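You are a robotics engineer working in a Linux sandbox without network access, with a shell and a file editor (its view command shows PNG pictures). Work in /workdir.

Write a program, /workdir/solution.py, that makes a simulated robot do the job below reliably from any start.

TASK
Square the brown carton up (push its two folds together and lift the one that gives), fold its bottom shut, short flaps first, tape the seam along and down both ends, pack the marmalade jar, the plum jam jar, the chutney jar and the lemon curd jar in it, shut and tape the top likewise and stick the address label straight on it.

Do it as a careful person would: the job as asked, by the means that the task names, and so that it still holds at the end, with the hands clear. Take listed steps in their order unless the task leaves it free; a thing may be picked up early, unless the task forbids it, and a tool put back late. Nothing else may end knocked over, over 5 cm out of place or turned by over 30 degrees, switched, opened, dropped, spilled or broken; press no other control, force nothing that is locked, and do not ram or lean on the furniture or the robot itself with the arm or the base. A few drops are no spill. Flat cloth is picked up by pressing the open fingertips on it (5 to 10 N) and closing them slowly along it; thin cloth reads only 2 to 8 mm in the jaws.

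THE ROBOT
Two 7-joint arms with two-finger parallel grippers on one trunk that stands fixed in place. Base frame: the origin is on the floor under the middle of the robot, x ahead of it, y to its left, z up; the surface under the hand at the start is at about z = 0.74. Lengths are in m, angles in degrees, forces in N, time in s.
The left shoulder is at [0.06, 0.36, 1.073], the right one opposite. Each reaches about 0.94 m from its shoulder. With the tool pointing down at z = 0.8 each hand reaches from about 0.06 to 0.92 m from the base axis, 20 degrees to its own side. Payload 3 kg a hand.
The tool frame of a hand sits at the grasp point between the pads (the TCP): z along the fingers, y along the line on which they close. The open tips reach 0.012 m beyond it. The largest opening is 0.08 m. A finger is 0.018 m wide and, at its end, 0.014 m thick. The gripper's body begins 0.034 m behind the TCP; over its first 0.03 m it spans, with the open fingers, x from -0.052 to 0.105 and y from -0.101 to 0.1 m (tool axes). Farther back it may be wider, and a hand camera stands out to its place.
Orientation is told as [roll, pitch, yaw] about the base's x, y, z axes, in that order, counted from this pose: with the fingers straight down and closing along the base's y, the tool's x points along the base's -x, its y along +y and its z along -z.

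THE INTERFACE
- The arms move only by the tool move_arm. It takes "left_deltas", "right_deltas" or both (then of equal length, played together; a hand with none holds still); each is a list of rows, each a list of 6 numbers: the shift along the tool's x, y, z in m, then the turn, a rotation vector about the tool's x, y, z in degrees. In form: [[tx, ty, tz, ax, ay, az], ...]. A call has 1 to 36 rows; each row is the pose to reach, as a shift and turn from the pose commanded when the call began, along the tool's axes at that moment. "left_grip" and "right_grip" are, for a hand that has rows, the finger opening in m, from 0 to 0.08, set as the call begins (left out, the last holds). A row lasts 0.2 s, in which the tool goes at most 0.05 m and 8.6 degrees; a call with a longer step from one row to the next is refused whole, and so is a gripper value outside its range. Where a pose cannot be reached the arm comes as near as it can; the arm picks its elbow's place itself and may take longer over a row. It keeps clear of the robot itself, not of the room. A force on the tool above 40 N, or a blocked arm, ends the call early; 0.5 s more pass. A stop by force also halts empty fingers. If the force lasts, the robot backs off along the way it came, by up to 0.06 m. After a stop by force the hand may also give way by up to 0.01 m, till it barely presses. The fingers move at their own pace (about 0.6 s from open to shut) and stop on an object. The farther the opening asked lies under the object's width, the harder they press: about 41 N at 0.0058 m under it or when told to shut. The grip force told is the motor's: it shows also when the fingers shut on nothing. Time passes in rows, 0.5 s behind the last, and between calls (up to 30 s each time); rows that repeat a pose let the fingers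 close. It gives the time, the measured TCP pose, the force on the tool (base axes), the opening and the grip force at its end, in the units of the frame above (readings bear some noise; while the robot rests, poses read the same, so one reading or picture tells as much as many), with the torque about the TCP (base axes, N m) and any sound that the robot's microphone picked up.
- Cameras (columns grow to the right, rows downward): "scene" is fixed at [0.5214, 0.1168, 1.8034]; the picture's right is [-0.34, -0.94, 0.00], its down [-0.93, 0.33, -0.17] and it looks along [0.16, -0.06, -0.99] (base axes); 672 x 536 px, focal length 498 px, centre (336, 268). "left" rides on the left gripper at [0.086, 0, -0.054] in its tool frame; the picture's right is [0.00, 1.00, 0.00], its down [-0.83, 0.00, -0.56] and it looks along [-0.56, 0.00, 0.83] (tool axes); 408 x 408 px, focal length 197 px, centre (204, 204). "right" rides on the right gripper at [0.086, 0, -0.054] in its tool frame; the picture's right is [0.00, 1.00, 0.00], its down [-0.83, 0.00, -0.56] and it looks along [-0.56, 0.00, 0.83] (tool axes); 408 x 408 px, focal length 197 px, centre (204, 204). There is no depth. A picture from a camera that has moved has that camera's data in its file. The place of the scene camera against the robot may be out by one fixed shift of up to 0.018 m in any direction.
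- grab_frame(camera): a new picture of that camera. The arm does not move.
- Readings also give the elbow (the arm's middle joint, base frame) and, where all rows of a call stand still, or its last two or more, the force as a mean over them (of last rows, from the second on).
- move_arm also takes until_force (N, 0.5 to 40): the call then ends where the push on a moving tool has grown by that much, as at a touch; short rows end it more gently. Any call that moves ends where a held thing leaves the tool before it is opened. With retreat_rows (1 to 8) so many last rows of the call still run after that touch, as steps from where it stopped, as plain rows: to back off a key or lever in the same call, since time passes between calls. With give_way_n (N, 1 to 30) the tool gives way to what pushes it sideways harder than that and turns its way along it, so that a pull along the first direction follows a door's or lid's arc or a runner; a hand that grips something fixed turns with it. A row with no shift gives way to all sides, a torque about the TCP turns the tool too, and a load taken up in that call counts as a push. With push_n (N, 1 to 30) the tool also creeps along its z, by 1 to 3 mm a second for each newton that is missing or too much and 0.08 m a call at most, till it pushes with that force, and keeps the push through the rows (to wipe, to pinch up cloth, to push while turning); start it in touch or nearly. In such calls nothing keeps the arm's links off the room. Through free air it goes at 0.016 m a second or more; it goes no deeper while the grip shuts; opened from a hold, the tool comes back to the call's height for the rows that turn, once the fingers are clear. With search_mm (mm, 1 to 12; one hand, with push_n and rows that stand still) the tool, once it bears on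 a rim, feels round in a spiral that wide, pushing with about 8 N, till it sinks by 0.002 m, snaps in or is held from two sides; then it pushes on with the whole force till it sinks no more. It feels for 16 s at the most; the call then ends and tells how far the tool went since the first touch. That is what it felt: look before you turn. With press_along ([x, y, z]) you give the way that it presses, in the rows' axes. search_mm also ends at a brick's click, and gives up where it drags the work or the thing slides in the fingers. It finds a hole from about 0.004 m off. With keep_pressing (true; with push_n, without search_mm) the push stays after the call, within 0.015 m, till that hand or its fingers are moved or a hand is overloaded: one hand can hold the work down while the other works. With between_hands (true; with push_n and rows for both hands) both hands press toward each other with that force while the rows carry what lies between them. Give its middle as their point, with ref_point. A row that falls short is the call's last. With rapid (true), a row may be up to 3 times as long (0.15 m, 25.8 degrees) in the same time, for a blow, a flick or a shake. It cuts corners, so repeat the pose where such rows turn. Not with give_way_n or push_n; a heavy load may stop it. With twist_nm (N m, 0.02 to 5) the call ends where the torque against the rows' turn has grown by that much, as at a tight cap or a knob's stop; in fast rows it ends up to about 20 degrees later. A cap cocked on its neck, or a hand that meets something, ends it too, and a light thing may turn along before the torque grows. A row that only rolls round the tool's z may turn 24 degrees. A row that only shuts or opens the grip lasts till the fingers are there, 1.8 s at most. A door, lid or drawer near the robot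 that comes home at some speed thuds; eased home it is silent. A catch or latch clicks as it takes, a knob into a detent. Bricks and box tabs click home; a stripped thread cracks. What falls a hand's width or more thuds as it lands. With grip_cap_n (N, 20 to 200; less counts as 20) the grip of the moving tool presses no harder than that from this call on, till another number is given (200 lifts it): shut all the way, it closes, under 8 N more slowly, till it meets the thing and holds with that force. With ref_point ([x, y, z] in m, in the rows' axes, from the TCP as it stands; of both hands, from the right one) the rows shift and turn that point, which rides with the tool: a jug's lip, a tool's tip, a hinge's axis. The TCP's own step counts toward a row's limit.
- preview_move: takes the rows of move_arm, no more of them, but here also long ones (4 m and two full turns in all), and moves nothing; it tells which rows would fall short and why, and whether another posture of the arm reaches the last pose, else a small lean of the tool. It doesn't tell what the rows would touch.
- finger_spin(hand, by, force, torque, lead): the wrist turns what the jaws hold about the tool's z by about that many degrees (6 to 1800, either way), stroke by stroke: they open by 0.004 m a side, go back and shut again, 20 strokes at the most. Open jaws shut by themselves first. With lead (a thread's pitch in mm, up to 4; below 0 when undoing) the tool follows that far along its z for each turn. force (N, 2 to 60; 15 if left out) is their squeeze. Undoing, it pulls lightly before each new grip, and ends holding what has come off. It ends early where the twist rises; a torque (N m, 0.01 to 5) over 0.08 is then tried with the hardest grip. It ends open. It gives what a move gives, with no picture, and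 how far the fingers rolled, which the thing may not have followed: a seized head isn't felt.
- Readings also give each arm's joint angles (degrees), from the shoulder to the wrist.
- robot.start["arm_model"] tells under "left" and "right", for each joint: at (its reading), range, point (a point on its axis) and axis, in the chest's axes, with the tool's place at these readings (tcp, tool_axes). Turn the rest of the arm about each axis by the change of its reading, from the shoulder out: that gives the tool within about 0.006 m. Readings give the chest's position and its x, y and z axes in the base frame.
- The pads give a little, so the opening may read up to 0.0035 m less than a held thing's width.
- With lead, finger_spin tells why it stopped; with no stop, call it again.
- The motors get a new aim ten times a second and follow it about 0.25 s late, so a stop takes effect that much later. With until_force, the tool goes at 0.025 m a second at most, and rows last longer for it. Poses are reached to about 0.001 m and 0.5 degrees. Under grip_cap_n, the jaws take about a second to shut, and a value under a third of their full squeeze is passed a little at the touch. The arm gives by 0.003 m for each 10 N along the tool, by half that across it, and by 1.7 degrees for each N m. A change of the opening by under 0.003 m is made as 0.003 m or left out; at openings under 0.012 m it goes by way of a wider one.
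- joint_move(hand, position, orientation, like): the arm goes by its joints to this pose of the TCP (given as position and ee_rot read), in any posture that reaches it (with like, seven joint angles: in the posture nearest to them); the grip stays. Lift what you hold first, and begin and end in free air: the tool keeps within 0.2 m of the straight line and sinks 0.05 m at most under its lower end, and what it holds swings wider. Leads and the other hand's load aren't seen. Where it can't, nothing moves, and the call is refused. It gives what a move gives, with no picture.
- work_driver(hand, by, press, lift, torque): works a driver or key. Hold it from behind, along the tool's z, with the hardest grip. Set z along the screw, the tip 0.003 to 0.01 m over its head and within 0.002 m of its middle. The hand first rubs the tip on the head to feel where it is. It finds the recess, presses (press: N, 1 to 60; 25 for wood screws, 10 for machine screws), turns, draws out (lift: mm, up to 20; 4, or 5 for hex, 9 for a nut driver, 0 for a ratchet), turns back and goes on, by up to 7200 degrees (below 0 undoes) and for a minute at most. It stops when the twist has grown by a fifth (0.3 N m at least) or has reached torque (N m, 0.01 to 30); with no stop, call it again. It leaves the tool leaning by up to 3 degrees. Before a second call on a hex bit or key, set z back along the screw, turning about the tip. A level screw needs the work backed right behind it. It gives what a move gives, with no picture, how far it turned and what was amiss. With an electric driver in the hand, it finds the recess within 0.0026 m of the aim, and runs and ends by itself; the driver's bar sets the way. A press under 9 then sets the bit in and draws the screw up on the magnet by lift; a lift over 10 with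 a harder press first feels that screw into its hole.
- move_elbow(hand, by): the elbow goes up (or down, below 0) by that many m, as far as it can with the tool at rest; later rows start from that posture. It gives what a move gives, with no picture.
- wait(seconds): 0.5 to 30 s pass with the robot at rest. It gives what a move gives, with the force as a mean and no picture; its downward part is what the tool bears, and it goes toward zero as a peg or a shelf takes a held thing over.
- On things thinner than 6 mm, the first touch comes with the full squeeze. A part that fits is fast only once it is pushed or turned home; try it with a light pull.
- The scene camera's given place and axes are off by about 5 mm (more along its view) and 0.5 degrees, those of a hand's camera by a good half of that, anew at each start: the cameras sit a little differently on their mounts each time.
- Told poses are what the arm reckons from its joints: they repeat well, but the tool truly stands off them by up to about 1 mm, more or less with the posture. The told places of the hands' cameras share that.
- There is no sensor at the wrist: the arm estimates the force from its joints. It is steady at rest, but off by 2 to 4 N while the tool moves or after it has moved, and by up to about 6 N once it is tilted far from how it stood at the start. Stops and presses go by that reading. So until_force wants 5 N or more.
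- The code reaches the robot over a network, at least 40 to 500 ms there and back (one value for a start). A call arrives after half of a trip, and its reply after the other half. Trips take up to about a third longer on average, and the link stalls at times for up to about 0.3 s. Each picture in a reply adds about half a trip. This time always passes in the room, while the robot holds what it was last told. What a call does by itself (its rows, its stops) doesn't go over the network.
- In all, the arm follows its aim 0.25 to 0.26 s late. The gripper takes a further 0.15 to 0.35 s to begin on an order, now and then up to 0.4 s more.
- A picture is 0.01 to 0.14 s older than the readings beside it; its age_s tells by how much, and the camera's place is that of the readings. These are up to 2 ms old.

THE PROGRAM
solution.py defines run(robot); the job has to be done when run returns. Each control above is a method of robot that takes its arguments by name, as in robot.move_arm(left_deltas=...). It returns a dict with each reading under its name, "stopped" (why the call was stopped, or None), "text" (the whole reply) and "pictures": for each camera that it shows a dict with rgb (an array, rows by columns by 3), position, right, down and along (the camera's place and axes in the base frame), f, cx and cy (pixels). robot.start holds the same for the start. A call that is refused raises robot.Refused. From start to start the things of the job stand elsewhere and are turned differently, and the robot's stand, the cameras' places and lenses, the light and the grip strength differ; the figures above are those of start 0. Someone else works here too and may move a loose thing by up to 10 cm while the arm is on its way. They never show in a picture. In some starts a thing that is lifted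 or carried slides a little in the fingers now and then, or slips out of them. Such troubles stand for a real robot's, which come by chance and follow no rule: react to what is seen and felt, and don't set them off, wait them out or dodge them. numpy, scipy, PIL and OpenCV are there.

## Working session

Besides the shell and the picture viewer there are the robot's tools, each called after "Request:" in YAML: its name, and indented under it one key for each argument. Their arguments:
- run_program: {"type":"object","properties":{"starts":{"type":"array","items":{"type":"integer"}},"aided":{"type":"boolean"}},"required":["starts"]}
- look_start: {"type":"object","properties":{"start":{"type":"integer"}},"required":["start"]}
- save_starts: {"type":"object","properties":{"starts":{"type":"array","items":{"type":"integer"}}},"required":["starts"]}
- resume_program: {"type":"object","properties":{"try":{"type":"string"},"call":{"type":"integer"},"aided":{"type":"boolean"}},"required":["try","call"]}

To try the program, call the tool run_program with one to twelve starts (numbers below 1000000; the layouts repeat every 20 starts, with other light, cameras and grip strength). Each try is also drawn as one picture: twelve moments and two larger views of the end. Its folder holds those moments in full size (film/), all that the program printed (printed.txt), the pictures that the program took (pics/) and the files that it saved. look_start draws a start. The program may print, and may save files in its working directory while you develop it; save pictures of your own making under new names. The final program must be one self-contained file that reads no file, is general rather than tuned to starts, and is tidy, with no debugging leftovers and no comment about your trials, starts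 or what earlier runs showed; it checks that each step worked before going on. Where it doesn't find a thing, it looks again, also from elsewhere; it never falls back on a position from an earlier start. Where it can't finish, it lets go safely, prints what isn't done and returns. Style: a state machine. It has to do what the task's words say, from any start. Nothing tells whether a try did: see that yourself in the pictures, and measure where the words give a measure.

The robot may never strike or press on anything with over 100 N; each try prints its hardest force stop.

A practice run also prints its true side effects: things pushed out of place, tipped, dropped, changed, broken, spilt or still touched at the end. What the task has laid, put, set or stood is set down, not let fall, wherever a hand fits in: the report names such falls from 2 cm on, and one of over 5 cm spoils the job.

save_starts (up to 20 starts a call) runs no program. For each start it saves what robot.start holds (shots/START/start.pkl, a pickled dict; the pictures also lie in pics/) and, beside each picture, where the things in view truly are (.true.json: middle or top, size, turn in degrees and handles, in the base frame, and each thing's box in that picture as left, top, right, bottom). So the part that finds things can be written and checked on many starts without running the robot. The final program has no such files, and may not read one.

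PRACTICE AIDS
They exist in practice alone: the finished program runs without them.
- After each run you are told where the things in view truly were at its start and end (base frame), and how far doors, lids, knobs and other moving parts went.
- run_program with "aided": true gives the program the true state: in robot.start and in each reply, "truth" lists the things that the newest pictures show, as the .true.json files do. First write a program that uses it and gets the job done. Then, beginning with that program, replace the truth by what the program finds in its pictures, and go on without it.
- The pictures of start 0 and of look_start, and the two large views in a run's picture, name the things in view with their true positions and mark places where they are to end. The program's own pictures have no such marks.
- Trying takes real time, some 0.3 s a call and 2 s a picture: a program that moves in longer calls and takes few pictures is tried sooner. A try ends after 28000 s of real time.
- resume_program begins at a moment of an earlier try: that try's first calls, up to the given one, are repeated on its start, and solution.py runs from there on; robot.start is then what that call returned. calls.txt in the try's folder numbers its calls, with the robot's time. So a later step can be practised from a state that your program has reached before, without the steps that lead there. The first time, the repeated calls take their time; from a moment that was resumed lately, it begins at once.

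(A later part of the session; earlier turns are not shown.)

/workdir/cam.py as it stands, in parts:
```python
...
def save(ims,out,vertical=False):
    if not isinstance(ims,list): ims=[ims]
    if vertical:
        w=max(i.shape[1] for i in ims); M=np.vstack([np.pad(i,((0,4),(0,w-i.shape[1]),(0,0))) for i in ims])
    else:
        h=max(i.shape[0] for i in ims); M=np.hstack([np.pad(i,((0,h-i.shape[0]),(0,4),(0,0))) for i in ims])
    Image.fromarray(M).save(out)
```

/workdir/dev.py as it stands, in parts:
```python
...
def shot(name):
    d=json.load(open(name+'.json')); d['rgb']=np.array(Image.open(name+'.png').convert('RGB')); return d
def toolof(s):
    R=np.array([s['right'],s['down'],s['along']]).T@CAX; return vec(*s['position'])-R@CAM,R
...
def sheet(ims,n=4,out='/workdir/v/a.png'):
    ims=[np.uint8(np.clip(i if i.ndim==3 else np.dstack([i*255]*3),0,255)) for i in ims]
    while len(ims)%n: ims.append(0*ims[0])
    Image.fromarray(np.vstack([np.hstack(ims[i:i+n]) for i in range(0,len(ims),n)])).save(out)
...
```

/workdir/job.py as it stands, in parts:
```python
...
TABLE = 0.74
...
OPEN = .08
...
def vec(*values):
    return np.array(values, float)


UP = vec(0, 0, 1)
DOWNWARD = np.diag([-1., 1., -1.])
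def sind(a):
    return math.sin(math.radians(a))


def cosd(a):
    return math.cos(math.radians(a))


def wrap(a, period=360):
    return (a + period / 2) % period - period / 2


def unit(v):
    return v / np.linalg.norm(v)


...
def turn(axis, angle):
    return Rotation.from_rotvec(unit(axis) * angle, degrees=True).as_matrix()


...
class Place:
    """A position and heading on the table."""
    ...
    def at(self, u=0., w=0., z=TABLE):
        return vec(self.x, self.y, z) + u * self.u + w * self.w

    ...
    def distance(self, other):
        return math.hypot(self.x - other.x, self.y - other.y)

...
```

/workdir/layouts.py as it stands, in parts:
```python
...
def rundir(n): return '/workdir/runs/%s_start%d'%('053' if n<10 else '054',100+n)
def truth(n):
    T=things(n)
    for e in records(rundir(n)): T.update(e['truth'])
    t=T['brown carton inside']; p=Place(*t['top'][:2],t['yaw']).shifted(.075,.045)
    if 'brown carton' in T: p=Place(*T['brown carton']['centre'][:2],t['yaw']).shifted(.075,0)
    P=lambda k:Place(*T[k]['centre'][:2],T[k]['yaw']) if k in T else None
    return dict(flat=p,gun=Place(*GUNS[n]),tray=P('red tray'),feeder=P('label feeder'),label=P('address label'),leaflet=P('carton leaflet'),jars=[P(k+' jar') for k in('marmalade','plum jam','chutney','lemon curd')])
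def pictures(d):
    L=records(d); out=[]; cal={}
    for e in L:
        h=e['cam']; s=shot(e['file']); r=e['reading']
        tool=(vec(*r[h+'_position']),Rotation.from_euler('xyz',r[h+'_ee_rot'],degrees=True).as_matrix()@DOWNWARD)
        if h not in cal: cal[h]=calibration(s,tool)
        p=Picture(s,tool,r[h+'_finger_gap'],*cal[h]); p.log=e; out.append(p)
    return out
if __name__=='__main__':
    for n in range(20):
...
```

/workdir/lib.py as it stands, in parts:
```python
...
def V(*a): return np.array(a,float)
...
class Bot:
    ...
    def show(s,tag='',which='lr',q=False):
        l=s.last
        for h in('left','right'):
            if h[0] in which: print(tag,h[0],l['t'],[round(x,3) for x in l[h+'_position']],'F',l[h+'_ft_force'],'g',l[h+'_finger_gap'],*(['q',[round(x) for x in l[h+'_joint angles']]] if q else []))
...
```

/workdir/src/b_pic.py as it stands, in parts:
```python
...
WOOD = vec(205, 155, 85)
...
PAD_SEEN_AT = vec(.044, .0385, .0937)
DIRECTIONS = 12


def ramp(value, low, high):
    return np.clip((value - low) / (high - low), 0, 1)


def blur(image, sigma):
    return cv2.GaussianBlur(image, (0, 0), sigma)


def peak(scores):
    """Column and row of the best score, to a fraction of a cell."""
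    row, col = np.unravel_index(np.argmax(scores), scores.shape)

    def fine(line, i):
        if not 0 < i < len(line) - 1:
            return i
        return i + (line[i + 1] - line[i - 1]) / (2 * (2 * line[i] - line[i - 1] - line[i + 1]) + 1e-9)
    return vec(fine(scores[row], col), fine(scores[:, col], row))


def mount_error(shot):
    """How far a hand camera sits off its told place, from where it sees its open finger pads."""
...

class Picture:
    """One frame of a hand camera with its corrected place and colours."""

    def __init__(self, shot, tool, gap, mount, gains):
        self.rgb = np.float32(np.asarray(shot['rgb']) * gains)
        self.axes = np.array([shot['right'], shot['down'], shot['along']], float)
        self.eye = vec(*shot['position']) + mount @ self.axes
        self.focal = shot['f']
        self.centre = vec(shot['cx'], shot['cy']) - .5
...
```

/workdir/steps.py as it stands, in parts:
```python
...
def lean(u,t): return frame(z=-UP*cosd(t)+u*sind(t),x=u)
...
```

View /workdir/v/a.png

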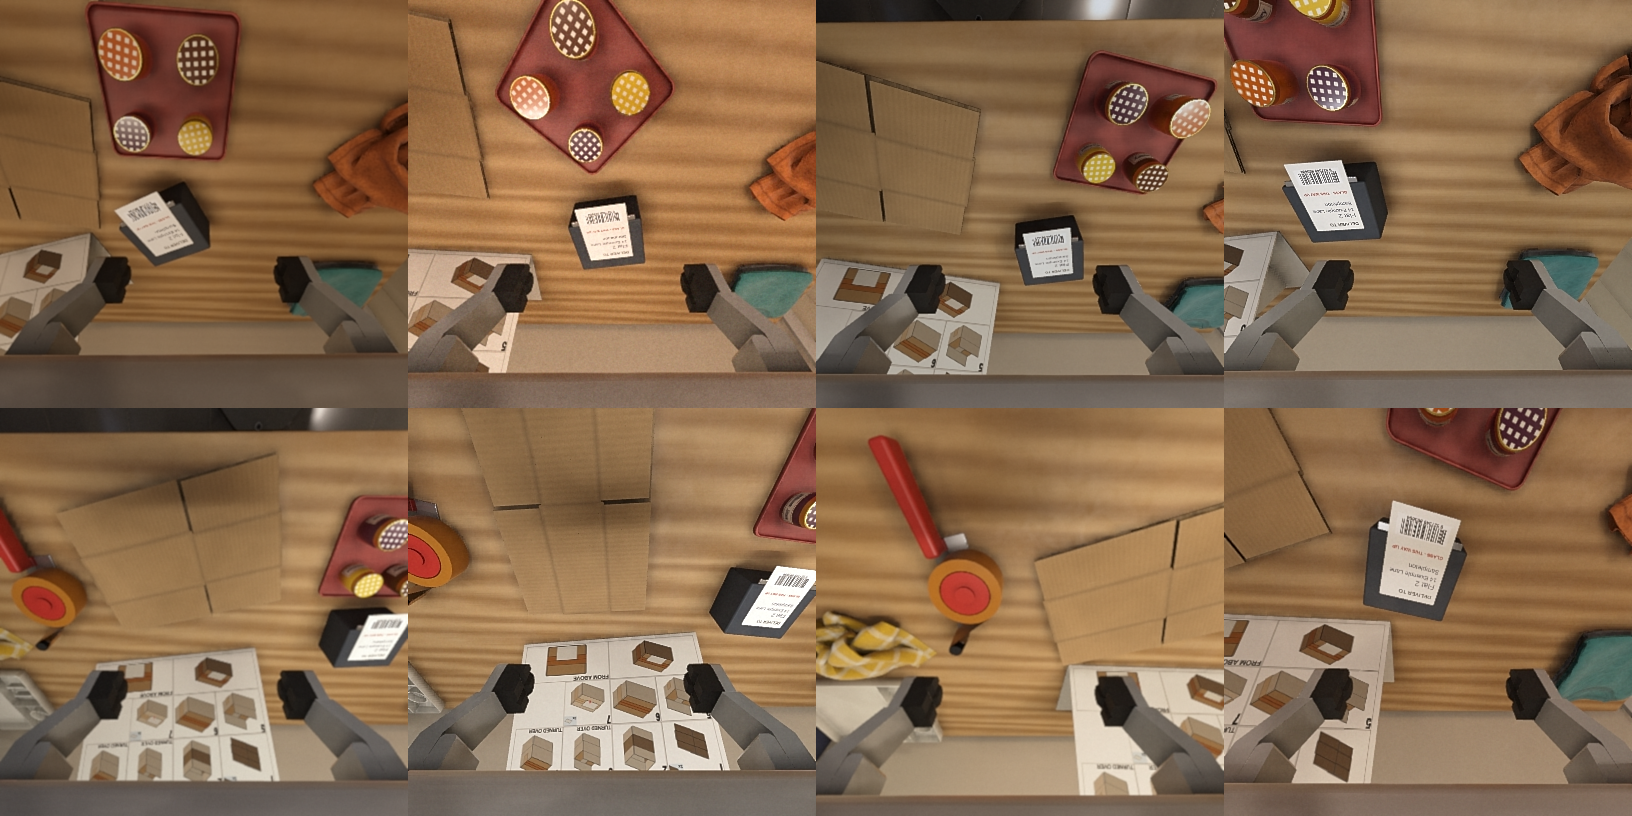

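```bash
cd /workdir && python3 - <<'E'
s=open('src/b_pic.py').read()
a=s.index('class Picture:')
head=s[:a].replace("DIRECTIONS = 12\n","DIRECTIONS = 12\nCOLOURS = ('red', 'tray', 'tape', 'white', 'black', 'lid')\n")
body='''def calibration(shot, tool):
    """A hand camera's mount error and colour gains, from an open hand's view over the table."""
    mount = mount_error(shot)
    picture = Picture(shot, tool, OPEN, mount, 1)
    table = grid(np.arange(.56, .75, .01), np.arange(-.6, .5, .01), TABLE)
    colours = picture.sample(picture.rgb, table)[picture.sample(picture.clear, table) > .9]
    return mount, WOOD / np.median(colours, 0)


class Picture:
    """One frame of a hand camera with its corrected place and colours."""

    def __init__(self, shot, tool, gap, mount, gains):
        self.rgb = np.float32(np.asarray(shot['rgb']) * gains)
        self.axes = np.array([shot['right'], shot['down'], shot['along']], float)
        self.eye = vec(*shot['position']) + mount @ self.axes
        self.focal = shot['f']
        self.centre = vec(shot['cx'], shot['cy']) - .5
        self.clear = self.free_view(tool, gap)

    def project(self, points, shifts=np.zeros(3)):
        """Columns and rows at which points show."""
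        local, offset = np.float32((points - self.eye) @ self.axes.T), np.float32(shifts @ self.axes.T)
        scale = np.float32(self.focal) / np.maximum(local[..., 2] + offset[..., 2], np.float32(1e-3))
        return [(local[..., i] + offset[..., i]) * scale + np.float32(self.centre[i]) for i in (0, 1)]

    def free_view(self, tool, gap):
        """1 where the hand does not hide the view."""
        clear = np.ones(self.rgb.shape[:2], np.uint8)
        parts = [[(x, y, z) for x in (-.01, .024) for y in (-.1, .1) for z in (-.034, -.05)]]
        for side in (-1, 1):
            parts.append([(x * half, side * (gap / 2 + y), z) for x in (-1, 1)
                          for half, z, ys in ((.011, .014, (-.002, .012)), (.015, -.036, (0, .036))) for y in ys])
        for part in parts:
            corners = np.column_stack(self.project(tool[0] + np.array(part) @ tool[1].T))
            cv2.fillConvexPoly(clear, cv2.convexHull(np.int32(corners)), 0)
        clear[[0, -1]] = clear[:, [0, -1]] = 0
        return np.float32(cv2.erode(clear, np.ones((5, 5))))

    def sample(self, image, points):
        """Values of an image at a grid of points in space."""
        return cv2.remap(image, *(np.clip(p, -9, 999) for p in self.project(points)), cv2.INTER_LINEAR)

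    @cached_property
    def colours(self):
        """For each kind of surface, how much each pixel looks like it (0 to 1)."""
        red, green, blue = np.moveaxis(blur(self.rgb, .6) + 3, 2, 0)
        warm, yellow = np.log(red / green), np.log(green / blue)
        checks = cv2.morphologyEx(np.float32(ramp(blue, 95, 135) * ramp(yellow, .55, .4)), cv2.MORPH_CLOSE,
                                  cv2.getStructuringElement(cv2.MORPH_ELLIPSE, (9, 9)))
        kinds = {'red': ramp(warm, .75, 1.05) * ramp(yellow, .75, .5),
                 'tray': ramp(warm, .45, .65) * ramp(yellow, .45, .3),
                 'tape': ramp(warm + .5 * yellow, .78, .98) * ramp(yellow, .6, .8),
                 'white': ramp(warm, .25, .15) * ramp(yellow, .42, .28) * ramp(green, 110, 160),
                 'black': ramp(red, 125, 95) * ramp(warm, .3, .15),
                 'lid': checks}
        return {kind: np.float32(share * self.clear) for kind, share in kinds.items()}

    @cached_property
    def edges(self):
        """Thin maps of the sharp edges, one for each direction of the edge's normal."""
        sharp = blur(self.rgb, .9) - .8 * blur(self.rgb, 3)
        sharp *= 160 / (blur(self.rgb.mean(2), 4) + 30)[..., None]
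        dx, dy = cv2.Scharr(sharp, -1, 1, 0) / 32, cv2.Scharr(sharp, -1, 0, 1) / 32
        maps = []
        for k in range(DIRECTIONS):
            c, s = cosd(180 * k / DIRECTIONS), sind(180 * k / DIRECTIONS)
            across = np.linalg.norm(c * dx + s * dy, axis=2)
            along = np.linalg.norm(c * dy - s * dx, axis=2)
            beside = [cv2.warpAffine(across, vec(1, 0, d * c, 0, 1, d * s).reshape(2, 3), across.shape[::-1])
                      for d in (-1, 1)]
            strength = np.maximum(across - 2 * along - .4, 0) * (across >= np.maximum(*beside))
            maps.append(np.float32(strength / (strength + 1.5) * self.clear))
        return maps

    @cached_property
    def fields(self):
        """The edge and colour maps one under the other, spread narrowly and widely."""
        return {sigma: np.vstack([2.5 * sigma * (blur(m, sigma) - blur(m, 3 * sigma)) * self.clear for m in self.edges]
                                 + [blur(self.colours[kind], sigma) * self.clear for kind in COLOURS])
                for sigma in (SHARP, BROAD)}
'''
head=head.replace("def peak(scores):",'''def grid(xs, ys, z=0.):
    """Points of a level grid, one row for each y."""
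    x, y = np.meshgrid(xs, ys)
    return np.dstack([x, y, np.full(x.shape, z)])


def peak(scores):''').replace("DIRECTIONS = 12\n","DIRECTIONS = 12\nSHARP, BROAD = 1, 2.5\n")
open('src/b_pic.py','w').write(head+body)
E
cat > src/c_match.py <<'E'


# ---------------------------------------------------------------- matching shapes to pictures

EDGE = -1


class Shape:
    """What a thing looks like, as weighted marks in its own frame: edges and coloured spots."""

    def __init__(self):
        self.marks = np.zeros((0, 8))
        self.panels = []

    def add(self, points, tangent, kind, weight):
        self.marks = np.vstack([self.marks, np.hstack([points, np.tile([*tangent, kind, weight], (len(points), 1))])])

    def line(self, start, end, weight=1., spacing=.008):
        count = math.ceil(np.linalg.norm(end - start) / spacing)
        self.add(start + np.outer((np.arange(count) + .5) / count, end - start), end - start, EDGE, weight)

    def patch(self, corners, z, colour, edge=.5, margin=.004):
        """A level patch of one colour with its corners anticlockwise."""
        corners = np.array([(x, y, z) for x, y in corners])
        for start, end in zip(corners, np.roll(corners, -1, 0)):
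            self.line(start, end, edge)
            points = self.marks[-math.ceil(np.linalg.norm(end - start) / .008):, :3]
            for side in (1, -1):
                self.add(points + side * margin * unit(np.cross(UP, end - start)), UP, COLOURS.index(colour), side)
        return self

    def panel(self, corner, along, across):
        """A sheet of card that shows its rim and hides what is behind it."""
        self.panels.append(np.column_stack([along, across, np.cross(along, across), corner]))
        for start, run in ((corner, along), (corner + across, along), (corner, across), (corner + along, across)):
            self.line(start, start + run)

    def seen_from(self, eye):
        """The marks that no panel hides."""
        points, shown = self.marks[:, :3], np.ones(len(self.marks), bool)
        for panel in self.panels:
            into = np.linalg.inv(panel[:, :3]).T
            start, end = (points - panel[:, 3]) @ into, (eye - panel[:, 3]) @ into
            share = start[:, 2] / (start[:, 2] - end[2] + 1e-12)
            hit = (start + share[:, None] * (end - start))[:, :2]
            shown &= ~((share > .012) & (share < 1) & (abs(hit - .5) < .5).all(1))
        return self.marks[shown]


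def oblong(u0, u1, w0, w1):
    return [(u0, w0), (u1, w0), (u1, w1), (u0, w1)]


def circle(radius, u=0., w=0.):
    return [(u + radius * cosd(a), w + radius * sind(a)) for a in range(0, 360, 18)]


def agreement(pictures, shape, place, shifts=np.zeros((1, 3)), sigma=SHARP):
    """How well the pictures show the shape at a place, for each shift, and how much of it is in view."""
    axes, origin = turn(UP, place.yaw), place.at(z=0)
    total, in_view = 0., 0.
    for picture in pictures:
        marks = shape.seen_from((picture.eye - origin) @ axes)
        points = origin + marks[:, :3] @ axes.T
        run = np.subtract(picture.project(points + .05 * marks[:, 3:6] @ axes.T), picture.project(points))
        direction = np.round(np.arctan2(run[1], run[0]) / np.pi * DIRECTIONS + DIRECTIONS / 2) % DIRECTIONS
        layer = np.where(marks[:, 6] == EDGE, direction, DIRECTIONS + marks[:, 6])
        height, width = picture.clear.shape
        cols, rows = picture.project(points, shifts[:, None])
        values = cv2.remap(picture.fields[sigma], np.clip(cols, 0, width - 1),
                           np.clip(rows, 0, height - 1) + np.float32(layer * height), cv2.INTER_LINEAR)
        total = total + values @ np.float32(marks[:, 7])
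        in_view += picture.sample(picture.clear, points[None])[0] @ np.maximum(marks[:, 7], 0)
    return total, in_view


def candidates(pictures, shape, near, reach, swing, cell, sigma):
    """The best place at each heading within a reach and a swing, best first, with its score."""
    steps = np.arange(-round(reach / cell), round(reach / cell) + 1) * cell
    shifts = grid(steps, steps).reshape(-1, 3)
    pitch = math.degrees(1.5 * cell / np.linalg.norm(shape.marks[:, :2], axis=1).max())
    found = []
    for yaw in near.yaw + pitch * np.arange(-round(swing / pitch), round(swing / pitch) + 1):
        scores = agreement(pictures, shape, replace(near, yaw=yaw), shifts, sigma)[0]
        x, y, _ = shifts[np.argmax(scores)]
        found.append((scores.max(), Place(near.x + x, near.y + y, yaw)))
    return sorted(found, key=lambda pair: -pair[0])


def refine(pictures, shape, place, swing):
    for cell, sigma in ((.002, BROAD), (.001, SHARP), (.0004, SHARP)):
        score, place = candidates(pictures, shape, place, 3 * cell, swing * cell / .002, cell, sigma)[0]
    return score, place


def locate(pictures, shape, near, reach, swing):
    """The place that fits the pictures best, and the share of the shape that they confirm there."""
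    rough = candidates(pictures, shape, near, reach, swing, .005, BROAD)[:4]
    score, place = max((refine(pictures, shape, place, min(swing, 3)) for _, place in rough), key=lambda pair: pair[0])
    return place, score / max(agreement(pictures, shape, place)[1], 1)
E
cat > src/d_things.py <<'E'


# ---------------------------------------------------------------- the things of the job

LENGTH, WIDTH, CARD = .21, .15, .0033
WALL, FLAP, SHORT_HINGE = .0505, .076, .047
JAR_TOP, LABEL_HEIGHT = .798, .815
LABEL_LENGTH, LABEL_WIDTH = .114, .076

GUN = (Shape().patch(circle(.037, .038, .009), .797, 'red').patch(circle(.054, .038, .009), .797, 'tape', margin=.006)
       .patch(oblong(-.153, -.035, -.028, -.005), .777, 'red'))
TRAY = Shape().patch(oblong(-.09, .09, -.09, .09), .752, 'tray', margin=.006)
JAR = Shape().patch(circle(.0235), JAR_TOP, 'lid')
LABEL = Shape().patch(oblong(-LABEL_LENGTH / 2, LABEL_LENGTH / 2, -LABEL_WIDTH / 2, LABEL_WIDTH / 2),
                      LABEL_HEIGHT, 'white', edge=1, margin=.003)


@dataclass(frozen=True)
class Carton:
    """The carton as a tube with flaps. Lying, its working end points at the robot; standing, it points up.

    skew is the angle between neighbouring walls. flaps are the working end's near, far, left and right
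    flaps, in degrees inward from straight. sealed says that the other end is taped shut.
    """
    place: Place
    standing: bool = False
    sealed: bool = False
    skew: float = 2.3
    flaps: tuple = (0, 0, 0, 0)

    @property
    def rim(self):
        """Height of the standing carton's upper hinges."""
        return TABLE + 2 * WALL + (.002 if self.sealed else FLAP)

    @property
    def top(self):
        return self.place.at(z=self.rim)

    @cached_property
    def shape(self):
        u, w = vec(1, 0, 0), vec(0, 1, 0)
        if self.standing:
            deep, axis, middle = w, UP, UP * (self.rim - WALL)
        else:
            deep, axis, middle = UP, -w, UP * (TABLE + CARD + WIDTH / 2 * sind(self.skew))
        long, short = u * LENGTH, (u * cosd(self.skew) + deep * sind(self.skew)) * WIDTH
        sides = ((long, -short, WALL), (-long, short, WALL), (-short, -long, SHORT_HINGE), (short, long, SHORT_HINGE))
        shape = Shape()
        for (run, offset, hinge), angle in zip(sides, self.flaps):
            outward = unit(np.cross(run, axis))
            start = middle + (offset - run) / 2 + outward * CARD / 2
            shape.panel(start - axis * hinge, run, 2 * hinge * axis)
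            start, run = start + .003 * unit(run), run - .006 * unit(run)
            shape.panel(start + axis * hinge, run, FLAP * (axis * cosd(angle) - outward * sind(angle)))
            if not self.sealed:
                shape.panel(start - axis * hinge, run, -FLAP * axis)
        return shape
E
cat > t2.py <<'E'
from layouts import *
import time
def err(p,q,per=360): return '%5.1f %5.1f %5.1f'%((p.x-q.x)*1e3,(p.y-q.y)*1e3,wrap(p.yaw-q.yaw,per))
for n in range(20):
    t=truth(n); P=pictures(rundir(n)); t0=time.time(); s='%2d'%n
    best=max((locate(P[1:2],Carton(Place()).shape,Place(x,y,-90),.1,180) for x in(.42,.64) for y in(-.22,)),key=lambda a:a[1]); s+=' flat '+err(best[0],t['flat'])+' q%.2f'%best[1]
    p,q=locate(P[3:4],Carton(Place()).shape,best[0],.02,5); s+=' '+err(p,t['flat'])+' q%.2f'%q
    p,q=locate(P[1:2],GUN,Place(.55,-.52,0),.25,60); s+=' |gun '+err(p,t['gun'])+' q%.2f'%q
    p,q=locate(P[5:6],GUN,p,.02,8); s+=' '+err(p,t['gun'])+' q%.2f'%q
    p,q=locate(P[:1],TRAY,Place(.5,.15,0),.25,45); s+=' |tray '+err(p,t['tray'],90)+' q%.2f'%q
    p,q=locate(P[:1],LABEL,Place(.68,.12,0),.22,45); L=t['label']; L=replace(L,yaw=L.yaw+90); s+=' |lab '+err(p,L)+' q%.2f'%q
    p,q=locate(P[4:5],LABEL,p,.02,8); s+=' '+err(p,L)+' q%.2f'%q
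    print(s,'%.0fs'%(time.time()-t0),flush=True)
E
python3 t2.py
```

```text
 0 flat  -3.7   0.2   1.0 q0.16  -2.1  -0.4   0.5 q0.17 |gun  -7.4   2.4   1.3 q0.35  -7.8  -0.2   0.4 q0.45 |tray  -0.4   1.6   0.3 q0.32 |lab  -2.0   0.6  -0.5 q0.30  -2.4   0.6  -0.5 q0.40 6s
 1 flat   4.3  -0.0   0.1 q0.23   4.7  -1.4   0.3 q0.16 |gun  -1.6   0.0   1.0 q0.44  -1.6  -0.6   0.2 q0.53 |tray  -2.6  -1.0   0.3 q0.36 |lab  -4.0  -1.0   0.0 q0.34  -0.4  -1.0  -0.7 q0.51 7s
 2 flat   0.9   0.7  -0.6 q0.20  -3.5   0.7  -0.6 q0.14 |gun  -3.0   0.0   2.9 q0.51  -2.0  -1.4   2.2 q0.60 |tray  -3.0  -1.0  -0.1 q0.35 |lab  -3.6  -1.4   0.6 q0.34  -0.6  -0.8   0.1 q0.52 6s
 3 flat   7.5  -3.3   0.2 q0.16   7.1  -3.7   0.4 q0.14 |gun   3.0  -3.0   2.3 q0.42   0.0  -1.6   0.7 q0.54 |tray  -1.0   0.4  -0.7 q0.34 |lab  -1.0   0.6   0.6 q0.38   1.0   1.2  -0.1 q0.55 6s
 4 flat   4.1  -2.4   0.2 q0.22   4.5  -2.0   0.2 q0.17 |gun  -0.4  -2.0   2.3 q0.43  -2.0   0.6   0.7 q0.57 |tray   4.4  -2.0   0.3 q0.34 |lab   4.0  -3.0  -0.2 q0.28   2.6  -1.0   0.5 q0.40 6s
 5 flat   4.1   3.1  -0.5 q0.16   4.5   2.1  -0.1 q0.15 |gun  -3.0   4.0   0.2 q0.45  -3.0   0.6   0.1 q0.53 |tray  -2.4  -3.0   0.1 q0.36 |lab  -2.4  -2.4   0.7 q0.32  -0.4  -1.0   0.2 q0.49 5s
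 6 flat   7.6   2.0  -0.2 q0.16   6.0   1.4  -0.2 q0.14 |gun   0.4   2.0   1.4 q0.51  -0.6   0.0   0.3 q0.55 |tray   2.0  -2.0   0.3 q0.33 |lab   1.0  -2.0   0.0 q0.37   1.6  -0.0   0.0 q0.59 5s
 7 flat   5.5   0.1   0.2 q0.16   5.9  -0.3   0.3 q0.15 |gun   0.0   0.4   2.1 q0.47  -1.0   0.4   1.1 q0.57 |tray  -2.0   1.4   0.1 q0.30 |lab  -3.0  -0.0   1.2 q0.39  -1.0   1.0  -0.1 q0.59 6s
 8 flat   2.3   0.1  -0.2 q0.19   3.1  -0.5  -0.0 q0.11 |gun  -3.0   2.0   1.0 q0.50  -2.6   0.0   0.9 q0.54 |tray   0.6  -2.0  -0.2 q0.38 |lab  -0.2  -2.6   1.0 q0.34   1.0  -0.6   0.2 q0.55 6s
 9 flat   6.8   0.9   0.0 q0.18   5.4   0.5   0.1 q0.13 |gun   1.4   2.0   1.5 q0.52   0.0   1.4   0.4 q0.64 |tray   2.4  -1.6   0.0 q0.43 |lab   0.6  -2.4  -0.8 q0.32   1.6  -1.0  -0.3 q0.57 6s
10 flat   1.8  -0.5  -0.3 q0.21  -1.8  -0.9  -1.3 q0.14 |gun  -4.0   0.0   1.4 q0.55  -3.6   0.0   0.2 q0.61 |tray  -3.4  -0.6   0.4 q0.40 |lab  -3.0   0.0  -0.0 q0.38  -0.6  -0.4  -0.0 q0.59 6s
11 flat   0.2   2.0   0.4 q0.18   0.8  -2.0   0.5 q0.15 |gun  -0.6   3.0   1.3 q0.52  -2.0   1.6   1.1 q0.56 |tray   2.4  -3.0  -0.1 q0.38 |lab   0.4  -2.0  -0.5 q0.30   1.8  -2.0  -0.5 q0.52 6s
12 flat   2.6   0.6  -0.0 q0.18   3.2  -0.6   0.4 q0.12 |gun  -2.0   1.6   1.9 q0.47  -2.6   0.0   1.0 q0.49 |tray   2.6  -3.0   0.3 q0.34 |lab   1.2  -2.6   0.0 q0.39   3.6  -1.6   0.0 q0.55 6s
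13 flat   3.7   0.5  -0.8 q0.16   3.3  -0.9  -0.5 q0.14 |gun  -2.6   2.0   0.6 q0.42  -3.6  -1.0  -0.1 q0.46 |tray   2.0   0.6   0.1 q0.40 |lab   2.0   3.0   0.7 q0.33   2.4   2.4   0.2 q0.46 6s
14 flat   2.3  -0.3  -0.3 q0.21   3.7  -0.3  -0.1 q0.16 |gun  -3.0  -0.4   1.2 q0.49  -3.4  -0.4   0.4 q0.57 |tray   1.4   0.0  -0.7 q0.41 |lab  -0.6   0.0   0.1 q0.35   1.0   0.0   0.6 q0.55 7s
15 flat   4.4   2.6  -0.4 q0.19   3.4   1.6  -0.4 q0.12 |gun  -3.4   2.4   1.1 q0.49  -2.0   1.0   0.3 q0.54 |tray   0.0   0.6  -0.3 q0.31 |lab  -0.6  -0.4  -0.5 q0.32   1.2  -0.0   0.0 q0.54 7s
16 flat   3.3   1.8  -0.7 q0.16   3.7  -0.0  -0.3 q0.12 |gun  -2.4   2.6   2.4 q0.50  -1.8   1.2   1.9 q0.62 |tray  -0.6   1.6  -0.4 q0.32 |lab  -2.0  -0.2   0.0 q0.30   1.0   0.8  -0.5 q0.49 7s
17 flat   4.4  -2.1   0.2 q0.14   3.4  -3.1   0.6 q0.09 |gun   0.0  -0.4   2.7 q0.49  -1.6   0.0   1.4 q0.60 |tray  -0.4  -0.0  -0.3 q0.49 |lab  -0.6  -1.6  -0.8 q0.40   0.4  -0.0  -0.8 q0.60 6s
18 flat   0.0   0.7   0.4 q0.17   4.0  -1.3   0.4 q0.11 |gun  -1.6   2.4   2.3 q0.47  -2.2   0.8   1.2 q0.51 |tray  -2.4   3.0  -0.6 q0.36 |lab  -4.0   3.6  -0.2 q0.37  -0.4   2.2   0.5 q0.58 7s
19 flat   1.3   6.6   0.7 q0.20   2.7   6.6   0.3 q0.16 |gun  -3.6   6.4   1.5 q0.47  -2.6   2.8   0.5 q0.57 |tray   0.4   0.6  -0.1 q0.31 |lab  -1.4   1.0   0.3 q0.43   0.0  -0.4   0.3 q0.59 7s
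```

```bash
cd /workdir && python3 - <<'E'
s=open('src/d_things.py').read()
s=s.replace('''JAR = Shape()''','''LEAFLET = Shape().patch(oblong(0, .04, -.21, .21), .742, 'white', margin=.006)
JAR = Shape()''')
s+='''

def table_edge(pictures):
    """How far ahead the table begins."""
    xs = np.arange(.15, .7, .002)
    points = grid(xs, np.arange(-.4, .2, .01), TABLE)
    red = np.median([picture.sample(picture.rgb[..., 0], points) for picture in pictures], axis=(0, 1))
    return xs[np.argmax(np.minimum(red[6:], 140) - np.minimum(red[:-6], 140)) + 3]


def find_jars(pictures, near, reach):
    """The places of the jars that stand around a place."""
    steps = np.arange(-reach, reach, .004)
    shifts = grid(steps, steps).reshape(-1, 3)
    scores = agreement(pictures, JAR, replace(near, yaw=0), shifts, BROAD)[0]
    jars = []
    for _ in range(6):
        best = shifts[np.argmax(scores)]
        jars.append(locate(pictures, JAR, Place(near.x + best[0], near.y + best[1]), .005, 0))
        scores[np.linalg.norm(shifts - best, axis=1) < .044] = -np.inf
    return jars
'''
open('src/d_things.py','w').write(s)
E
cat > t3.py <<'E'
from layouts import *
for n in range(20):
    t=truth(n); P=pictures(rundir(n)); s='%2d edge %.3f'%(n,table_edge(P[:2]))
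    p,q=locate(P[1:2],LEAFLET,Place(.75,-.22,0),.2,25); L=t['leaflet']; s+=' leaf %.3f %.2f %3.0f q%.2f'%(p.x,p.y,p.yaw,q)+(' (%.3f %.2f %3.0f)'%(L.x,L.y,L.yaw+90) if L else ' '*18)
    for k in(0,2):
        s+=' |'
        for p,q in find_jars(P[k:k+1],t['tray'],.2):
            j=min(t['jars'],key=p.distance); s+=' %.0f/%.2f'%(1e3*j.distance(p),q)
    print(s)
E
python3 t3.py
```

```text
 0 edge 0.190 leaf 0.958 -0.25 -13 q0.12                   | 1/0.47 3/0.47 1/0.37 2/0.12 164/0.22 147/0.18 | 1/0.38 1/0.47 2/0.45 3/0.11 157/0.20 172/0.17
 1 edge 0.326 leaf 0.819 -0.18  -4 q0.29                   | 3/0.70 3/0.66 3/0.45 3/0.47 202/0.26 90/0.25 | 1/0.72 2/0.41 1/0.39 2/0.16 95/0.25 97/0.24
 2 edge 0.274 leaf 0.730 -0.29  16 q0.34 (0.823 -0.27  16) | 2/0.71 2/0.69 2/0.62 3/0.25 226/0.31 107/0.23 | 0/0.76 1/0.48 2/0.43 3/0.33 133/0.26 111/0.24
 3 edge 0.332 leaf 0.776 -0.26   2 q0.29 (0.863 -0.25   2) | 1/0.71 0/0.69 1/0.42 1/0.14 144/0.23 123/0.23 | 1/0.75 2/0.41 1/0.41 1/0.19 150/0.25 130/0.24
 4 edge 0.334 leaf 0.946 -0.27   7 q0.12                   | 5/0.69 4/0.60 4/0.38 5/0.15 118/0.23 109/0.23 | 3/0.76 4/0.66 2/0.46 118/0.38 4/0.17 112/0.24
 5 edge 0.330 leaf 0.769 -0.30   8 q0.28 (0.861 -0.29   8) | 3/0.58 2/0.63 4/0.40 3/0.17 83/0.26 156/0.22 | 0/0.69 2/0.50 3/0.45 1/0.19 88/0.23 79/0.24
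 6 edge 0.236 leaf 0.671 -0.22   0 q0.29 (0.760 -0.21   0) | 2/0.73 3/0.68 2/0.72 2/0.62 182/0.42 107/0.23 | 1/0.68 3/0.43 107/0.27 109/0.24 1/0.64 153/0.16
 7 edge 0.276 leaf 0.734 -0.20  -3 q0.28                   | 1/0.70 1/0.73 3/0.62 2/0.51 136/0.24 122/0.21 | 1/0.74 1/0.50 1/0.50 3/0.23 126/0.26 138/0.26
 8 edge 0.278 leaf 0.721 -0.24  -4 q0.30 (0.816 -0.25  -4) | 2/0.72 2/0.69 2/0.69 2/0.57 220/0.37 118/0.23 | 3/0.63 1/0.65 4/0.46 2/0.22 121/0.24 120/0.26
 9 edge 0.234 leaf 0.707 -0.15   3 q0.31 (0.795 -0.15   3) | 3/0.70 3/0.66 3/0.67 2/0.50 183/0.42 106/0.25 | 3/0.53 4/0.46 105/0.27 99/0.24 4/0.54 146/0.16
10 edge 0.228 leaf 0.674 -0.25 -14 q0.35 (0.767 -0.27 -14) | 1/0.67 1/0.58 2/0.67 2/0.27 190/0.40 93/0.23 | 1/0.70 3/0.31 4/0.56 95/0.25 89/0.24 6/0.55
11 edge 0.234 leaf 0.715 -0.22   5 q0.27 (0.807 -0.22   5) | 4/0.72 4/0.68 4/0.66 3/0.20 198/0.39 111/0.24 | 2/0.76 4/0.35 3/0.48 2/0.17 111/0.22 107/0.24
12 edge 0.232 leaf 0.809 -0.09  -6 q0.17 (0.787 -0.17  -6) | 4/0.71 4/0.69 4/0.59 4/0.41 121/0.23 103/0.21 | 4/0.73 4/0.49 3/0.21 121/0.24 3/0.54 102/0.23
13 edge 0.328 leaf 0.793 -0.11 -14 q0.32                   | 1/0.60 2/0.40 2/0.39 125/0.29 3/0.15 165/0.22 | 1/0.57 1/0.52 2/0.41 3/0.16 165/0.24 138/0.24
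14 edge 0.276 leaf 0.738 -0.13  -3 q0.32 (0.833 -0.14  -3) | 1/0.71 1/0.58 1/0.48 2/0.17 176/0.31 169/0.36 | 0/0.34 2/0.37 2/0.45 3/0.37 133/0.24 132/0.26
15 edge 0.230 leaf 0.668 -0.21  -0 q0.27 (0.760 -0.21   0) | 1/0.75 1/0.71 1/0.73 1/0.64 183/0.22 110/0.24 | 1/0.73 2/0.37 3/0.37 1/0.58 89/0.23 106/0.22
16 edge 0.230 leaf 0.705 -0.31  -2 q0.26 (0.798 -0.32  -1) | 0/0.71 1/0.69 1/0.67 2/0.43 87/0.25 101/0.22 | 1/0.76 2/0.24 87/0.28 3/0.48 99/0.23 21/0.23
17 edge 0.234 leaf 0.700 -0.37   8 q0.30 (0.791 -0.36   8) | 1/0.72 1/0.62 1/0.48 0/0.22 115/0.24 108/0.22 | 2/0.61 3/0.30 113/0.26 107/0.24 150/0.16 155/0.15
18 edge 0.228 leaf 0.688 -0.20  -0 q0.32 (0.783 -0.20  -1) | 2/0.76 3/0.69 2/0.59 3/0.58 107/0.23 176/0.20 | 2/0.61 2/0.44 0/0.39 102/0.26 107/0.23 56/0.06
19 edge 0.276 leaf 0.760 -0.17   8 q0.29 (0.854 -0.16   8) | 1/0.64 1/0.76 1/0.67 1/0.64 185/0.33 154/0.23 | 2/0.49 2/0.54 4/0.33 2/0.19 156/0.26 159/0.26
```

```bash
cd /workdir && cat > t4.py <<'E'
from layouts import *
rows=[]
for k in (0,2):
  for ns in ((0,3,5,13,14),(1,4,11,17,19)):
    r=[];m=[]
    for n in ns:
        t=truth(n); p=pictures(rundir(n))[k]; c=t['tray']; G=grid(c.x+np.arange(-.11,.11,.001),c.y+np.arange(-.11,.11,.001),JAR_TOP)
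        r.append(p.sample(p.rgb,G)); m.append(p.sample(p.colours['lid'],G))
    rows+=r+m if k==0 or ns[0]==0 else []
sheet(rows,10)
E
python3 t4.py && python3 -c "
from PIL import Image
a=Image.open('/workdir/v/a.png'); a.resize((1650,a.height*1650//a.width)).save('/workdir/v/a.png')"
```

```text
(no output)
```

View /workdir/v/a.png

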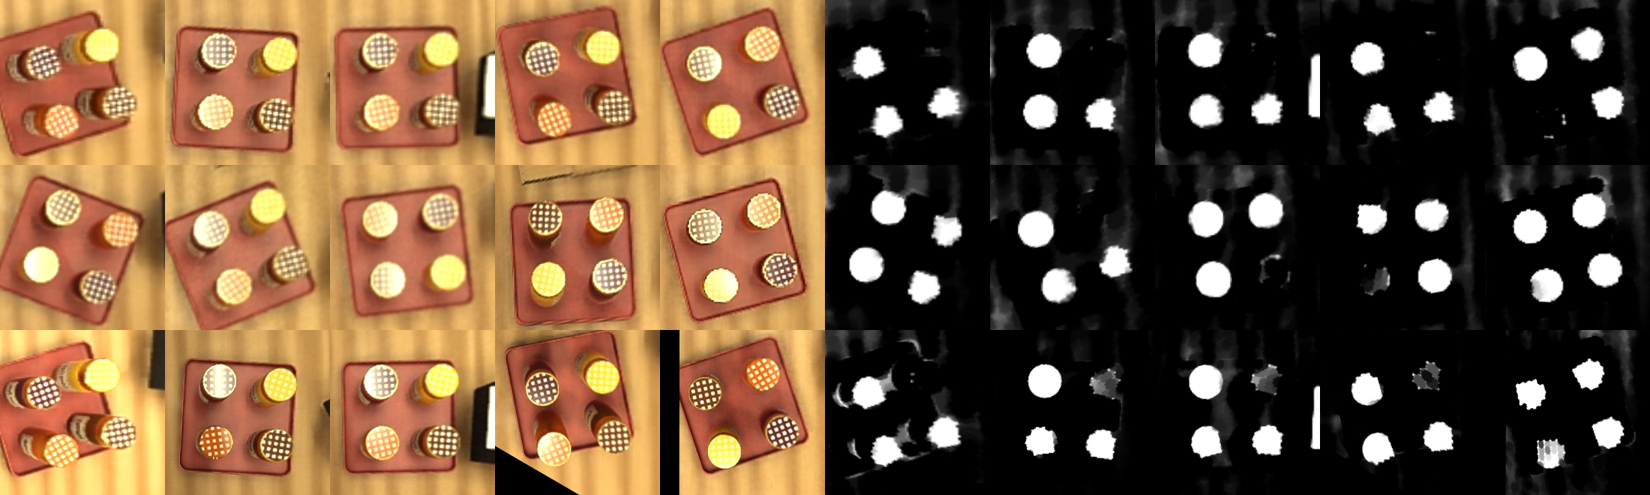

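```bash
cd /workdir && python3 - <<'E'
s=open('src/b_pic.py').read()
s=s.replace('''        self.rgb = np.float32(np.asarray(shot['rgb']) * gains)
''','''        self.rgb = even_exposure(np.asarray(shot['rgb']) * gains)
''')
s=s.replace('''def calibration(shot, tool):''','''def even_exposure(rgb):
    """The picture as bright as it takes to give wood and card their usual shade."""
    tints = np.log((rgb + 3) / WOOD)
    wooden = np.ptp(tints, axis=2) < .15
    return np.float32(rgb * (WOOD[1] / np.percentile(rgb[wooden, 1], 60) if wooden.mean() > .05 else 1))


def calibration(shot, tool):''')
s=s.replace('''    colours = picture.sample(picture.rgb, table)[picture.sample(picture.clear, table) > .9]''','''    colours = picture.sample(np.float32(shot['rgb']), table)[picture.sample(picture.clear, table) > .9]''')
s=s.replace('''        checks = cv2.morphologyEx(np.float32(ramp(blue, 95, 135) * ramp(yellow, .55, .4)), cv2.MORPH_CLOSE,
                                  cv2.getStructuringElement(cv2.MORPH_ELLIPSE, (9, 9)))
''','''        pale = np.maximum(ramp(blue, 95, 135) * ramp(yellow, .55, .4), ramp(warm, .21, .14) * ramp(green, 170, 200))
        checks = cv2.morphologyEx(np.float32(pale), cv2.MORPH_CLOSE, cv2.getStructuringElement(cv2.MORPH_ELLIPSE, (9, 9)))
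''')
open('src/b_pic.py','w').write(s)
s=open('src/d_things.py').read()
a=s.index('    red = np.median('); b=s.index('def find_jars')
s=s[:a]+'''    warmth = np.median([picture.sample(picture.rgb[..., 0] - picture.rgb[..., 2], points) for picture in pictures], (0, 1))
    return xs[np.argmax(warmth > .7 * (WOOD[0] - WOOD[2]))]


'''+s[b:]
open('src/d_things.py','w').write(s)
s=open('layouts.py').read()
s=s.replace("if __name__","""def first(d,h):
    P=pictures(d); s=shot(d+'/pics/000_'+h); e=[p for p in P if p.log['cam']==h][0]; r=e.log['reading']
    tool=(vec(*r[h+'_position']),Rotation.from_euler('xyz',r[h+'_ee_rot'],degrees=True).as_matrix()@DOWNWARD)
    return Picture(s,toolof(s),.08,*calibration(shot(e.log['file']),tool))
if __name__""")
open('layouts.py','w').write(s)
s=open('t3.py').read().replace("locate(P[1:2],LEAFLET","locate([P[1],first(rundir(n),'right')],LEAFLET")
open('t3.py','w').write(s)
E
python3 t3.py
```

```text
 0 edge 0.528 leaf 0.960 -0.25 -11 q0.14                   | 1/0.44 1/0.46 3/0.45 1/0.34 164/0.22 148/0.18 | 1/0.55 1/0.35 1/0.38 3/0.39 174/0.22 158/0.23
 1 edge 0.332 leaf 0.820 -0.17  -5 q0.32                   | 3/0.72 3/0.67 3/0.44 3/0.46 202/0.26 90/0.25 | 1/0.75 1/0.45 1/0.44 2/0.27 96/0.24 97/0.23
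 2 edge 0.280 leaf 0.731 -0.29  16 q0.36 (0.823 -0.27  16) | 2/0.71 2/0.69 3/0.65 2/0.63 226/0.31 107/0.23 | 0/0.75 1/0.56 2/0.48 2/0.48 133/0.26 111/0.23
 3 edge 0.334 leaf 0.774 -0.26   3 q0.32 (0.863 -0.25   2) | 1/0.71 0/0.69 1/0.50 1/0.42 144/0.23 123/0.23 | 1/0.73 0/0.55 2/0.41 1/0.42 150/0.25 130/0.23
 4 edge 0.336 leaf 0.817 -0.29   7 q0.28                   | 5/0.71 4/0.60 6/0.63 4/0.37 118/0.23 109/0.23 | 3/0.76 4/0.69 3/0.67 2/0.46 118/0.38 112/0.24
 5 edge 0.330 leaf 0.770 -0.30   8 q0.31 (0.861 -0.29   8) | 3/0.58 2/0.64 3/0.58 4/0.38 83/0.26 156/0.23 | 0/0.72 2/0.51 1/0.58 2/0.45 88/0.23 79/0.25
 6 edge 0.236 leaf 0.669 -0.22   0 q0.30 (0.760 -0.21   0) | 2/0.75 2/0.68 3/0.69 2/0.73 107/0.23 183/0.41 | 1/0.75 3/0.45 107/0.27 109/0.24 1/0.65 1/0.42
 7 edge 0.282 leaf 0.735 -0.20  -2 q0.31                   | 2/0.72 1/0.74 3/0.63 2/0.55 136/0.25 123/0.21 | 3/0.70 1/0.75 1/0.58 1/0.57 126/0.26 138/0.26
 8 edge 0.282 leaf 0.721 -0.24  -4 q0.33 (0.816 -0.25  -4) | 2/0.74 2/0.73 2/0.70 2/0.57 221/0.36 118/0.24 | 3/0.67 3/0.66 1/0.69 2/0.36 121/0.24 120/0.26
 9 edge 0.236 leaf 0.705 -0.15   3 q0.32 (0.795 -0.15   3) | 2/0.70 3/0.70 3/0.66 2/0.68 183/0.42 106/0.25 | 3/0.73 3/0.51 105/0.27 95/0.24 4/0.55 146/0.16
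10 edge 0.232 leaf 0.673 -0.25 -14 q0.35 (0.767 -0.27 -14) | 1/0.70 2/0.70 1/0.58 2/0.67 190/0.40 93/0.23 | 1/0.74 4/0.58 3/0.57 95/0.25 89/0.25 6/0.55
11 edge 0.234 leaf 0.715 -0.23   5 q0.28 (0.807 -0.22   5) | 4/0.73 4/0.68 3/0.67 4/0.67 198/0.39 111/0.24 | 2/0.76 4/0.34 1/0.48 4/0.25 111/0.23 107/0.24
12 edge 0.234 leaf 0.694 -0.16  -5 q0.26 (0.787 -0.17  -6) | 4/0.72 4/0.69 4/0.68 4/0.61 121/0.23 103/0.21 | 3/0.73 4/0.74 2/0.52 2/0.55 121/0.25 102/0.23
13 edge 0.334 leaf 0.791 -0.11 -14 q0.34                   | 1/0.59 2/0.50 2/0.39 1/0.37 125/0.29 162/0.22 | 1/0.59 1/0.53 1/0.48 2/0.40 165/0.24 138/0.25
14 edge 0.282 leaf 0.738 -0.14  -3 q0.34 (0.833 -0.14  -3) | 1/0.75 1/0.61 1/0.57 1/0.46 177/0.33 169/0.35 | 1/0.67 2/0.35 2/0.42 2/0.36 133/0.25 132/0.27
15 edge 0.232 leaf 0.667 -0.21  -1 q0.26 (0.760 -0.21   0) | 1/0.75 1/0.70 1/0.73 1/0.65 184/0.23 110/0.24 | 1/0.73 2/0.35 3/0.33 1/0.68 89/0.24 110/0.22
16 edge 0.232 leaf 0.705 -0.32  -2 q0.29 (0.798 -0.32  -1) | 0/0.70 1/0.69 1/0.67 2/0.68 87/0.25 101/0.22 | 1/0.76 1/0.49 86/0.27 3/0.48 99/0.23 21/0.23
17 edge 0.234 leaf 0.702 -0.38   8 q0.31 (0.791 -0.36   8) | 0/0.64 1/0.72 1/0.62 1/0.48 116/0.25 108/0.22 | 3/0.60 3/0.29 114/0.27 107/0.24 150/0.16 155/0.15
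18 edge 0.232 leaf 0.688 -0.20  -0 q0.34 (0.783 -0.20  -1) | 2/0.76 3/0.68 3/0.67 2/0.59 191/0.30 107/0.23 | 2/0.68 2/0.64 0/0.38 107/0.23 102/0.26 56/0.06
19 edge 0.282 leaf 0.759 -0.17   8 q0.32 (0.854 -0.16   8) | 1/0.71 1/0.76 1/0.68 1/0.64 185/0.32 154/0.23 | 1/0.67 2/0.50 1/0.38 3/0.35 156/0.25 159/0.25/workdir/job.py:182: RuntimeWarning: divide by zero encountered in log
  tints = np.log((rgb + 3) / WOOD)
numpy/_core/_methods.py:235: RuntimeWarning: invalid value encountered in subtract
  return um.subtract(
```

```bash
cd /workdir && sed -i 's/even_exposure(np.asarray(shot\[.rgb.\]) \* gains)/even_exposure(np.float32(shot['"'"'rgb'"'"']) * gains)/' src/b_pic.py && ls runs/020_start5/film runs/020_start5/*.png; cat runs/020_start5/printed.txt | cut -c1-250; cat col.py; python3 -c "
from steps import *
print(lean(V(0,-1,0),5))"
```

```text
runs/020_start5/film.png
runs/020_start5/pinch.png
runs/020_start5/rest.png
runs/020_start5/stand.png
runs/020_start5/stand_left.png
runs/020_start5/t45.png
runs/020_start5/t70.png
runs/020_start5/t90.png

runs/020_start5/film:
00_0s.png
01_5s.png
02_15s.png
03_15s.png
04_22s.png
05_22s.png
06_34s.png
07_36s.png
08_38s.png
09_41s.png
10_46s.png
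11_46s.png
top C[0.519, -0.222, 0.792] yaw-115.0 tilt28 kbf:-0 ktf:-0 kw:59 fbf:0 ftf:-0 ltf:-0 lw:121 rbf:-0 rtf:-0 rw:121
rest C[0.534, -0.191, 0.742] yaw-115.0 tilt0 kbf:0 ktf:0 kw:122 ftf:0 ltf:0 lw:58
pinch [-0.6, -2.5, -1.3] [-0.28, -0.14, 0.17] gap 0.0035 27.1 q [-5, 46, 61, 125, -153, 43, 34]
pinch C[0.546, -0.138, 0.785] yaw-121.0 tilt17 in[0.522, -0.136, 0.87] -121.0 kbf:-10 ktf:0 kw:150 ftf:3 ltf:-1 lw:30
45 [-0.4, -2.5, -1.4] [-0.01, 0.07, 0.16] gap 0.0035 26.7 q [-10, 48, 73, 105, -52, 44, -46]
t45 C[0.43, -0.12, 0.86] yaw-124.0 tilt69 kbf:-2 ktf:0 kw:123 fbf:0 ftf:2 ltf:-1 lw:57 rbf:-0
70 [-1.0, -1.5, -1.0] [0.06, -0.21, 0.12] gap 0.0035 27.1 q [1, 57, 70, 81, -40, 67, -56]
t70 C[0.43, -0.12, 0.883] yaw-124.0 tilt86 kbf:-2 ktf:0 kw:121 fbf:0 ftf:1 ltf:-1 lw:59
90 [-2.7, -3.1, 15.5] [0.24, -0.16, 0.24] gap 0.0035 26.9 q [23, 70, 62, 41, -39, 82, -68]
t90 C[0.486, -0.148, 0.878] yaw-124.0 tilt95 in[0.553, -0.191, 0.916] -124.0 kbf:3 ktf:2 kw:121 ftf:1 ltf:-1 lw:59
  SHORT left row 2 (row 2: the arm is stretched; short by 0.01 m and 0.0 degrees)
  off left 0.0506 0.4
stand C[0.483, -0.149, 0.866] yaw-123.0 tilt90 in[0.547, -0.191, 0.911] -123.0 kbf:0 ktf:2 kw:120 fbf:-0 ftf:1 lbf:0 ltf:-1 lw:60 rbf:-0 rtf:1 rw:60
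brown carton back bottom flap [0.554, -0.285, 0.917] [-0.54, -0.84, 0.0] [[0.535, -0.314, 0.985]]
brown carton left bottom flap [0.577, -0.128, 0.913] [0.45, -0.89, 0.0] [[0.588, -0.15, 0.981]]
brown carton front bottom flap [0.483, -0.149, 0.917] [0.54, 0.84, 0.0] [[0.502, -0.121, 0.985]]
brown carton right bottom flap [0.459, -0.306, 0.913] [-0.45, 0.89, 0.0] [[0.449, -0.285, 0.981]]
from kin import *
def seg(a,b,r,n=None):
    n=n or max(2,int(np.linalg.norm(b-a)/0.03)+1); return [np.r_[a+(b-a)*t,r] for t in np.linspace(0,1,n)]
def handpts(gap=0.03):
    S=[]
    for z in(-.055,-.085): S+=seg(V(0,-.08,z),V(0,.08,z),.024)
    S+=seg(V(.03,0,-.09),V(.09,0,-.07),.012)+[V(.091,0,-.065,.022),V(-.04,0,-.062,.02)]
    for s in(-1,1): S+=seg(V(0,s*(gap/2+.008),.003),V(0,s*(gap/2+.014),-.03),.01,4)
    S+=seg(V(0,0,-.13),V(0,0,-.2),.046)
    return np.array(S)
def arm(h,q,gap=.03):
    x,R,P,A=ARM[h].fk(q); H=handpts(gap); H[:,:3]=x+H[:,:3]@R.T
    sh=P[0]; el=P[3]; wr=P[4]; f=x-R[:,2]*.2034
    S=seg(sh-UP*.3,sh,.07)+seg(sh-A[1]*.06,sh+A[1]*.06,.06)+seg(sh,P[2]+(sh-P[2])*.2,.06)+seg(P[2]+(sh-P[2])*.2,el,.055)+seg(el-A[3]*.055,el+A[3]*.055,.055)
    e2=wr-A[4]*np.dot(wr-el,A[4])*.75
    S+=seg(el,e2,.055)+seg(e2,wr,.05)+seg(wr-A[5]*.07,wr+A[5]*.07,.05)+seg(wr,f,.05)+seg(f,f-R[:,2]*.04,.045)
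    return np.vstack([S,H])
GUN=np.array(seg(V(-.14,-.0165,0),V(-.03,-.0165,0),.015)+[V(.038+.033*cosd(a),.009+.033*sind(a),z,.021) for a in range(0,360,45) for z in(-.01,.01)]+seg(V(.142,-.05,-.016),V(.142,-.05,.016),.012,3)+seg(V(-.03,-.03,-.02),V(.13,-.045,-.02),.01))
def dist(A,B):
    D=np.linalg.norm(A[:,None,:3]-B[None,:,:3],axis=2)-A[:,None,3]-B[None,:,3]; return D.min()
GRIP=V(-.055,-.0165,0); RG=Rot.from_euler('y',-33,degrees=True).as_matrix()@rpy()
def gtool(r,t,phi): G=gunR(t,phi); return r+G@(GRIP-ROLLER),G@RG
def gpts(r,t,phi): G=gunR(t,phi); S=GUN.copy(); S[:,:3]=r+(S[:,:3]-ROLLER)@G.T; return S
def stroke(c,u,f0=125,f1=30):
    return [(c+u*a+UP*z,f) for a,z,f in((-.119,-.045,f0),(-.119,.012,f0-10),(-.08,.014,100),(0,.014,85),(.06,.014,65),(.119,.014,f1+10),(.119,-.045,f1))]
[[ 0.         -1.          0.        ]
 [-0.9961947  -0.         -0.08715574]
 [ 0.08715574  0.         -0.9961947 ]]
```

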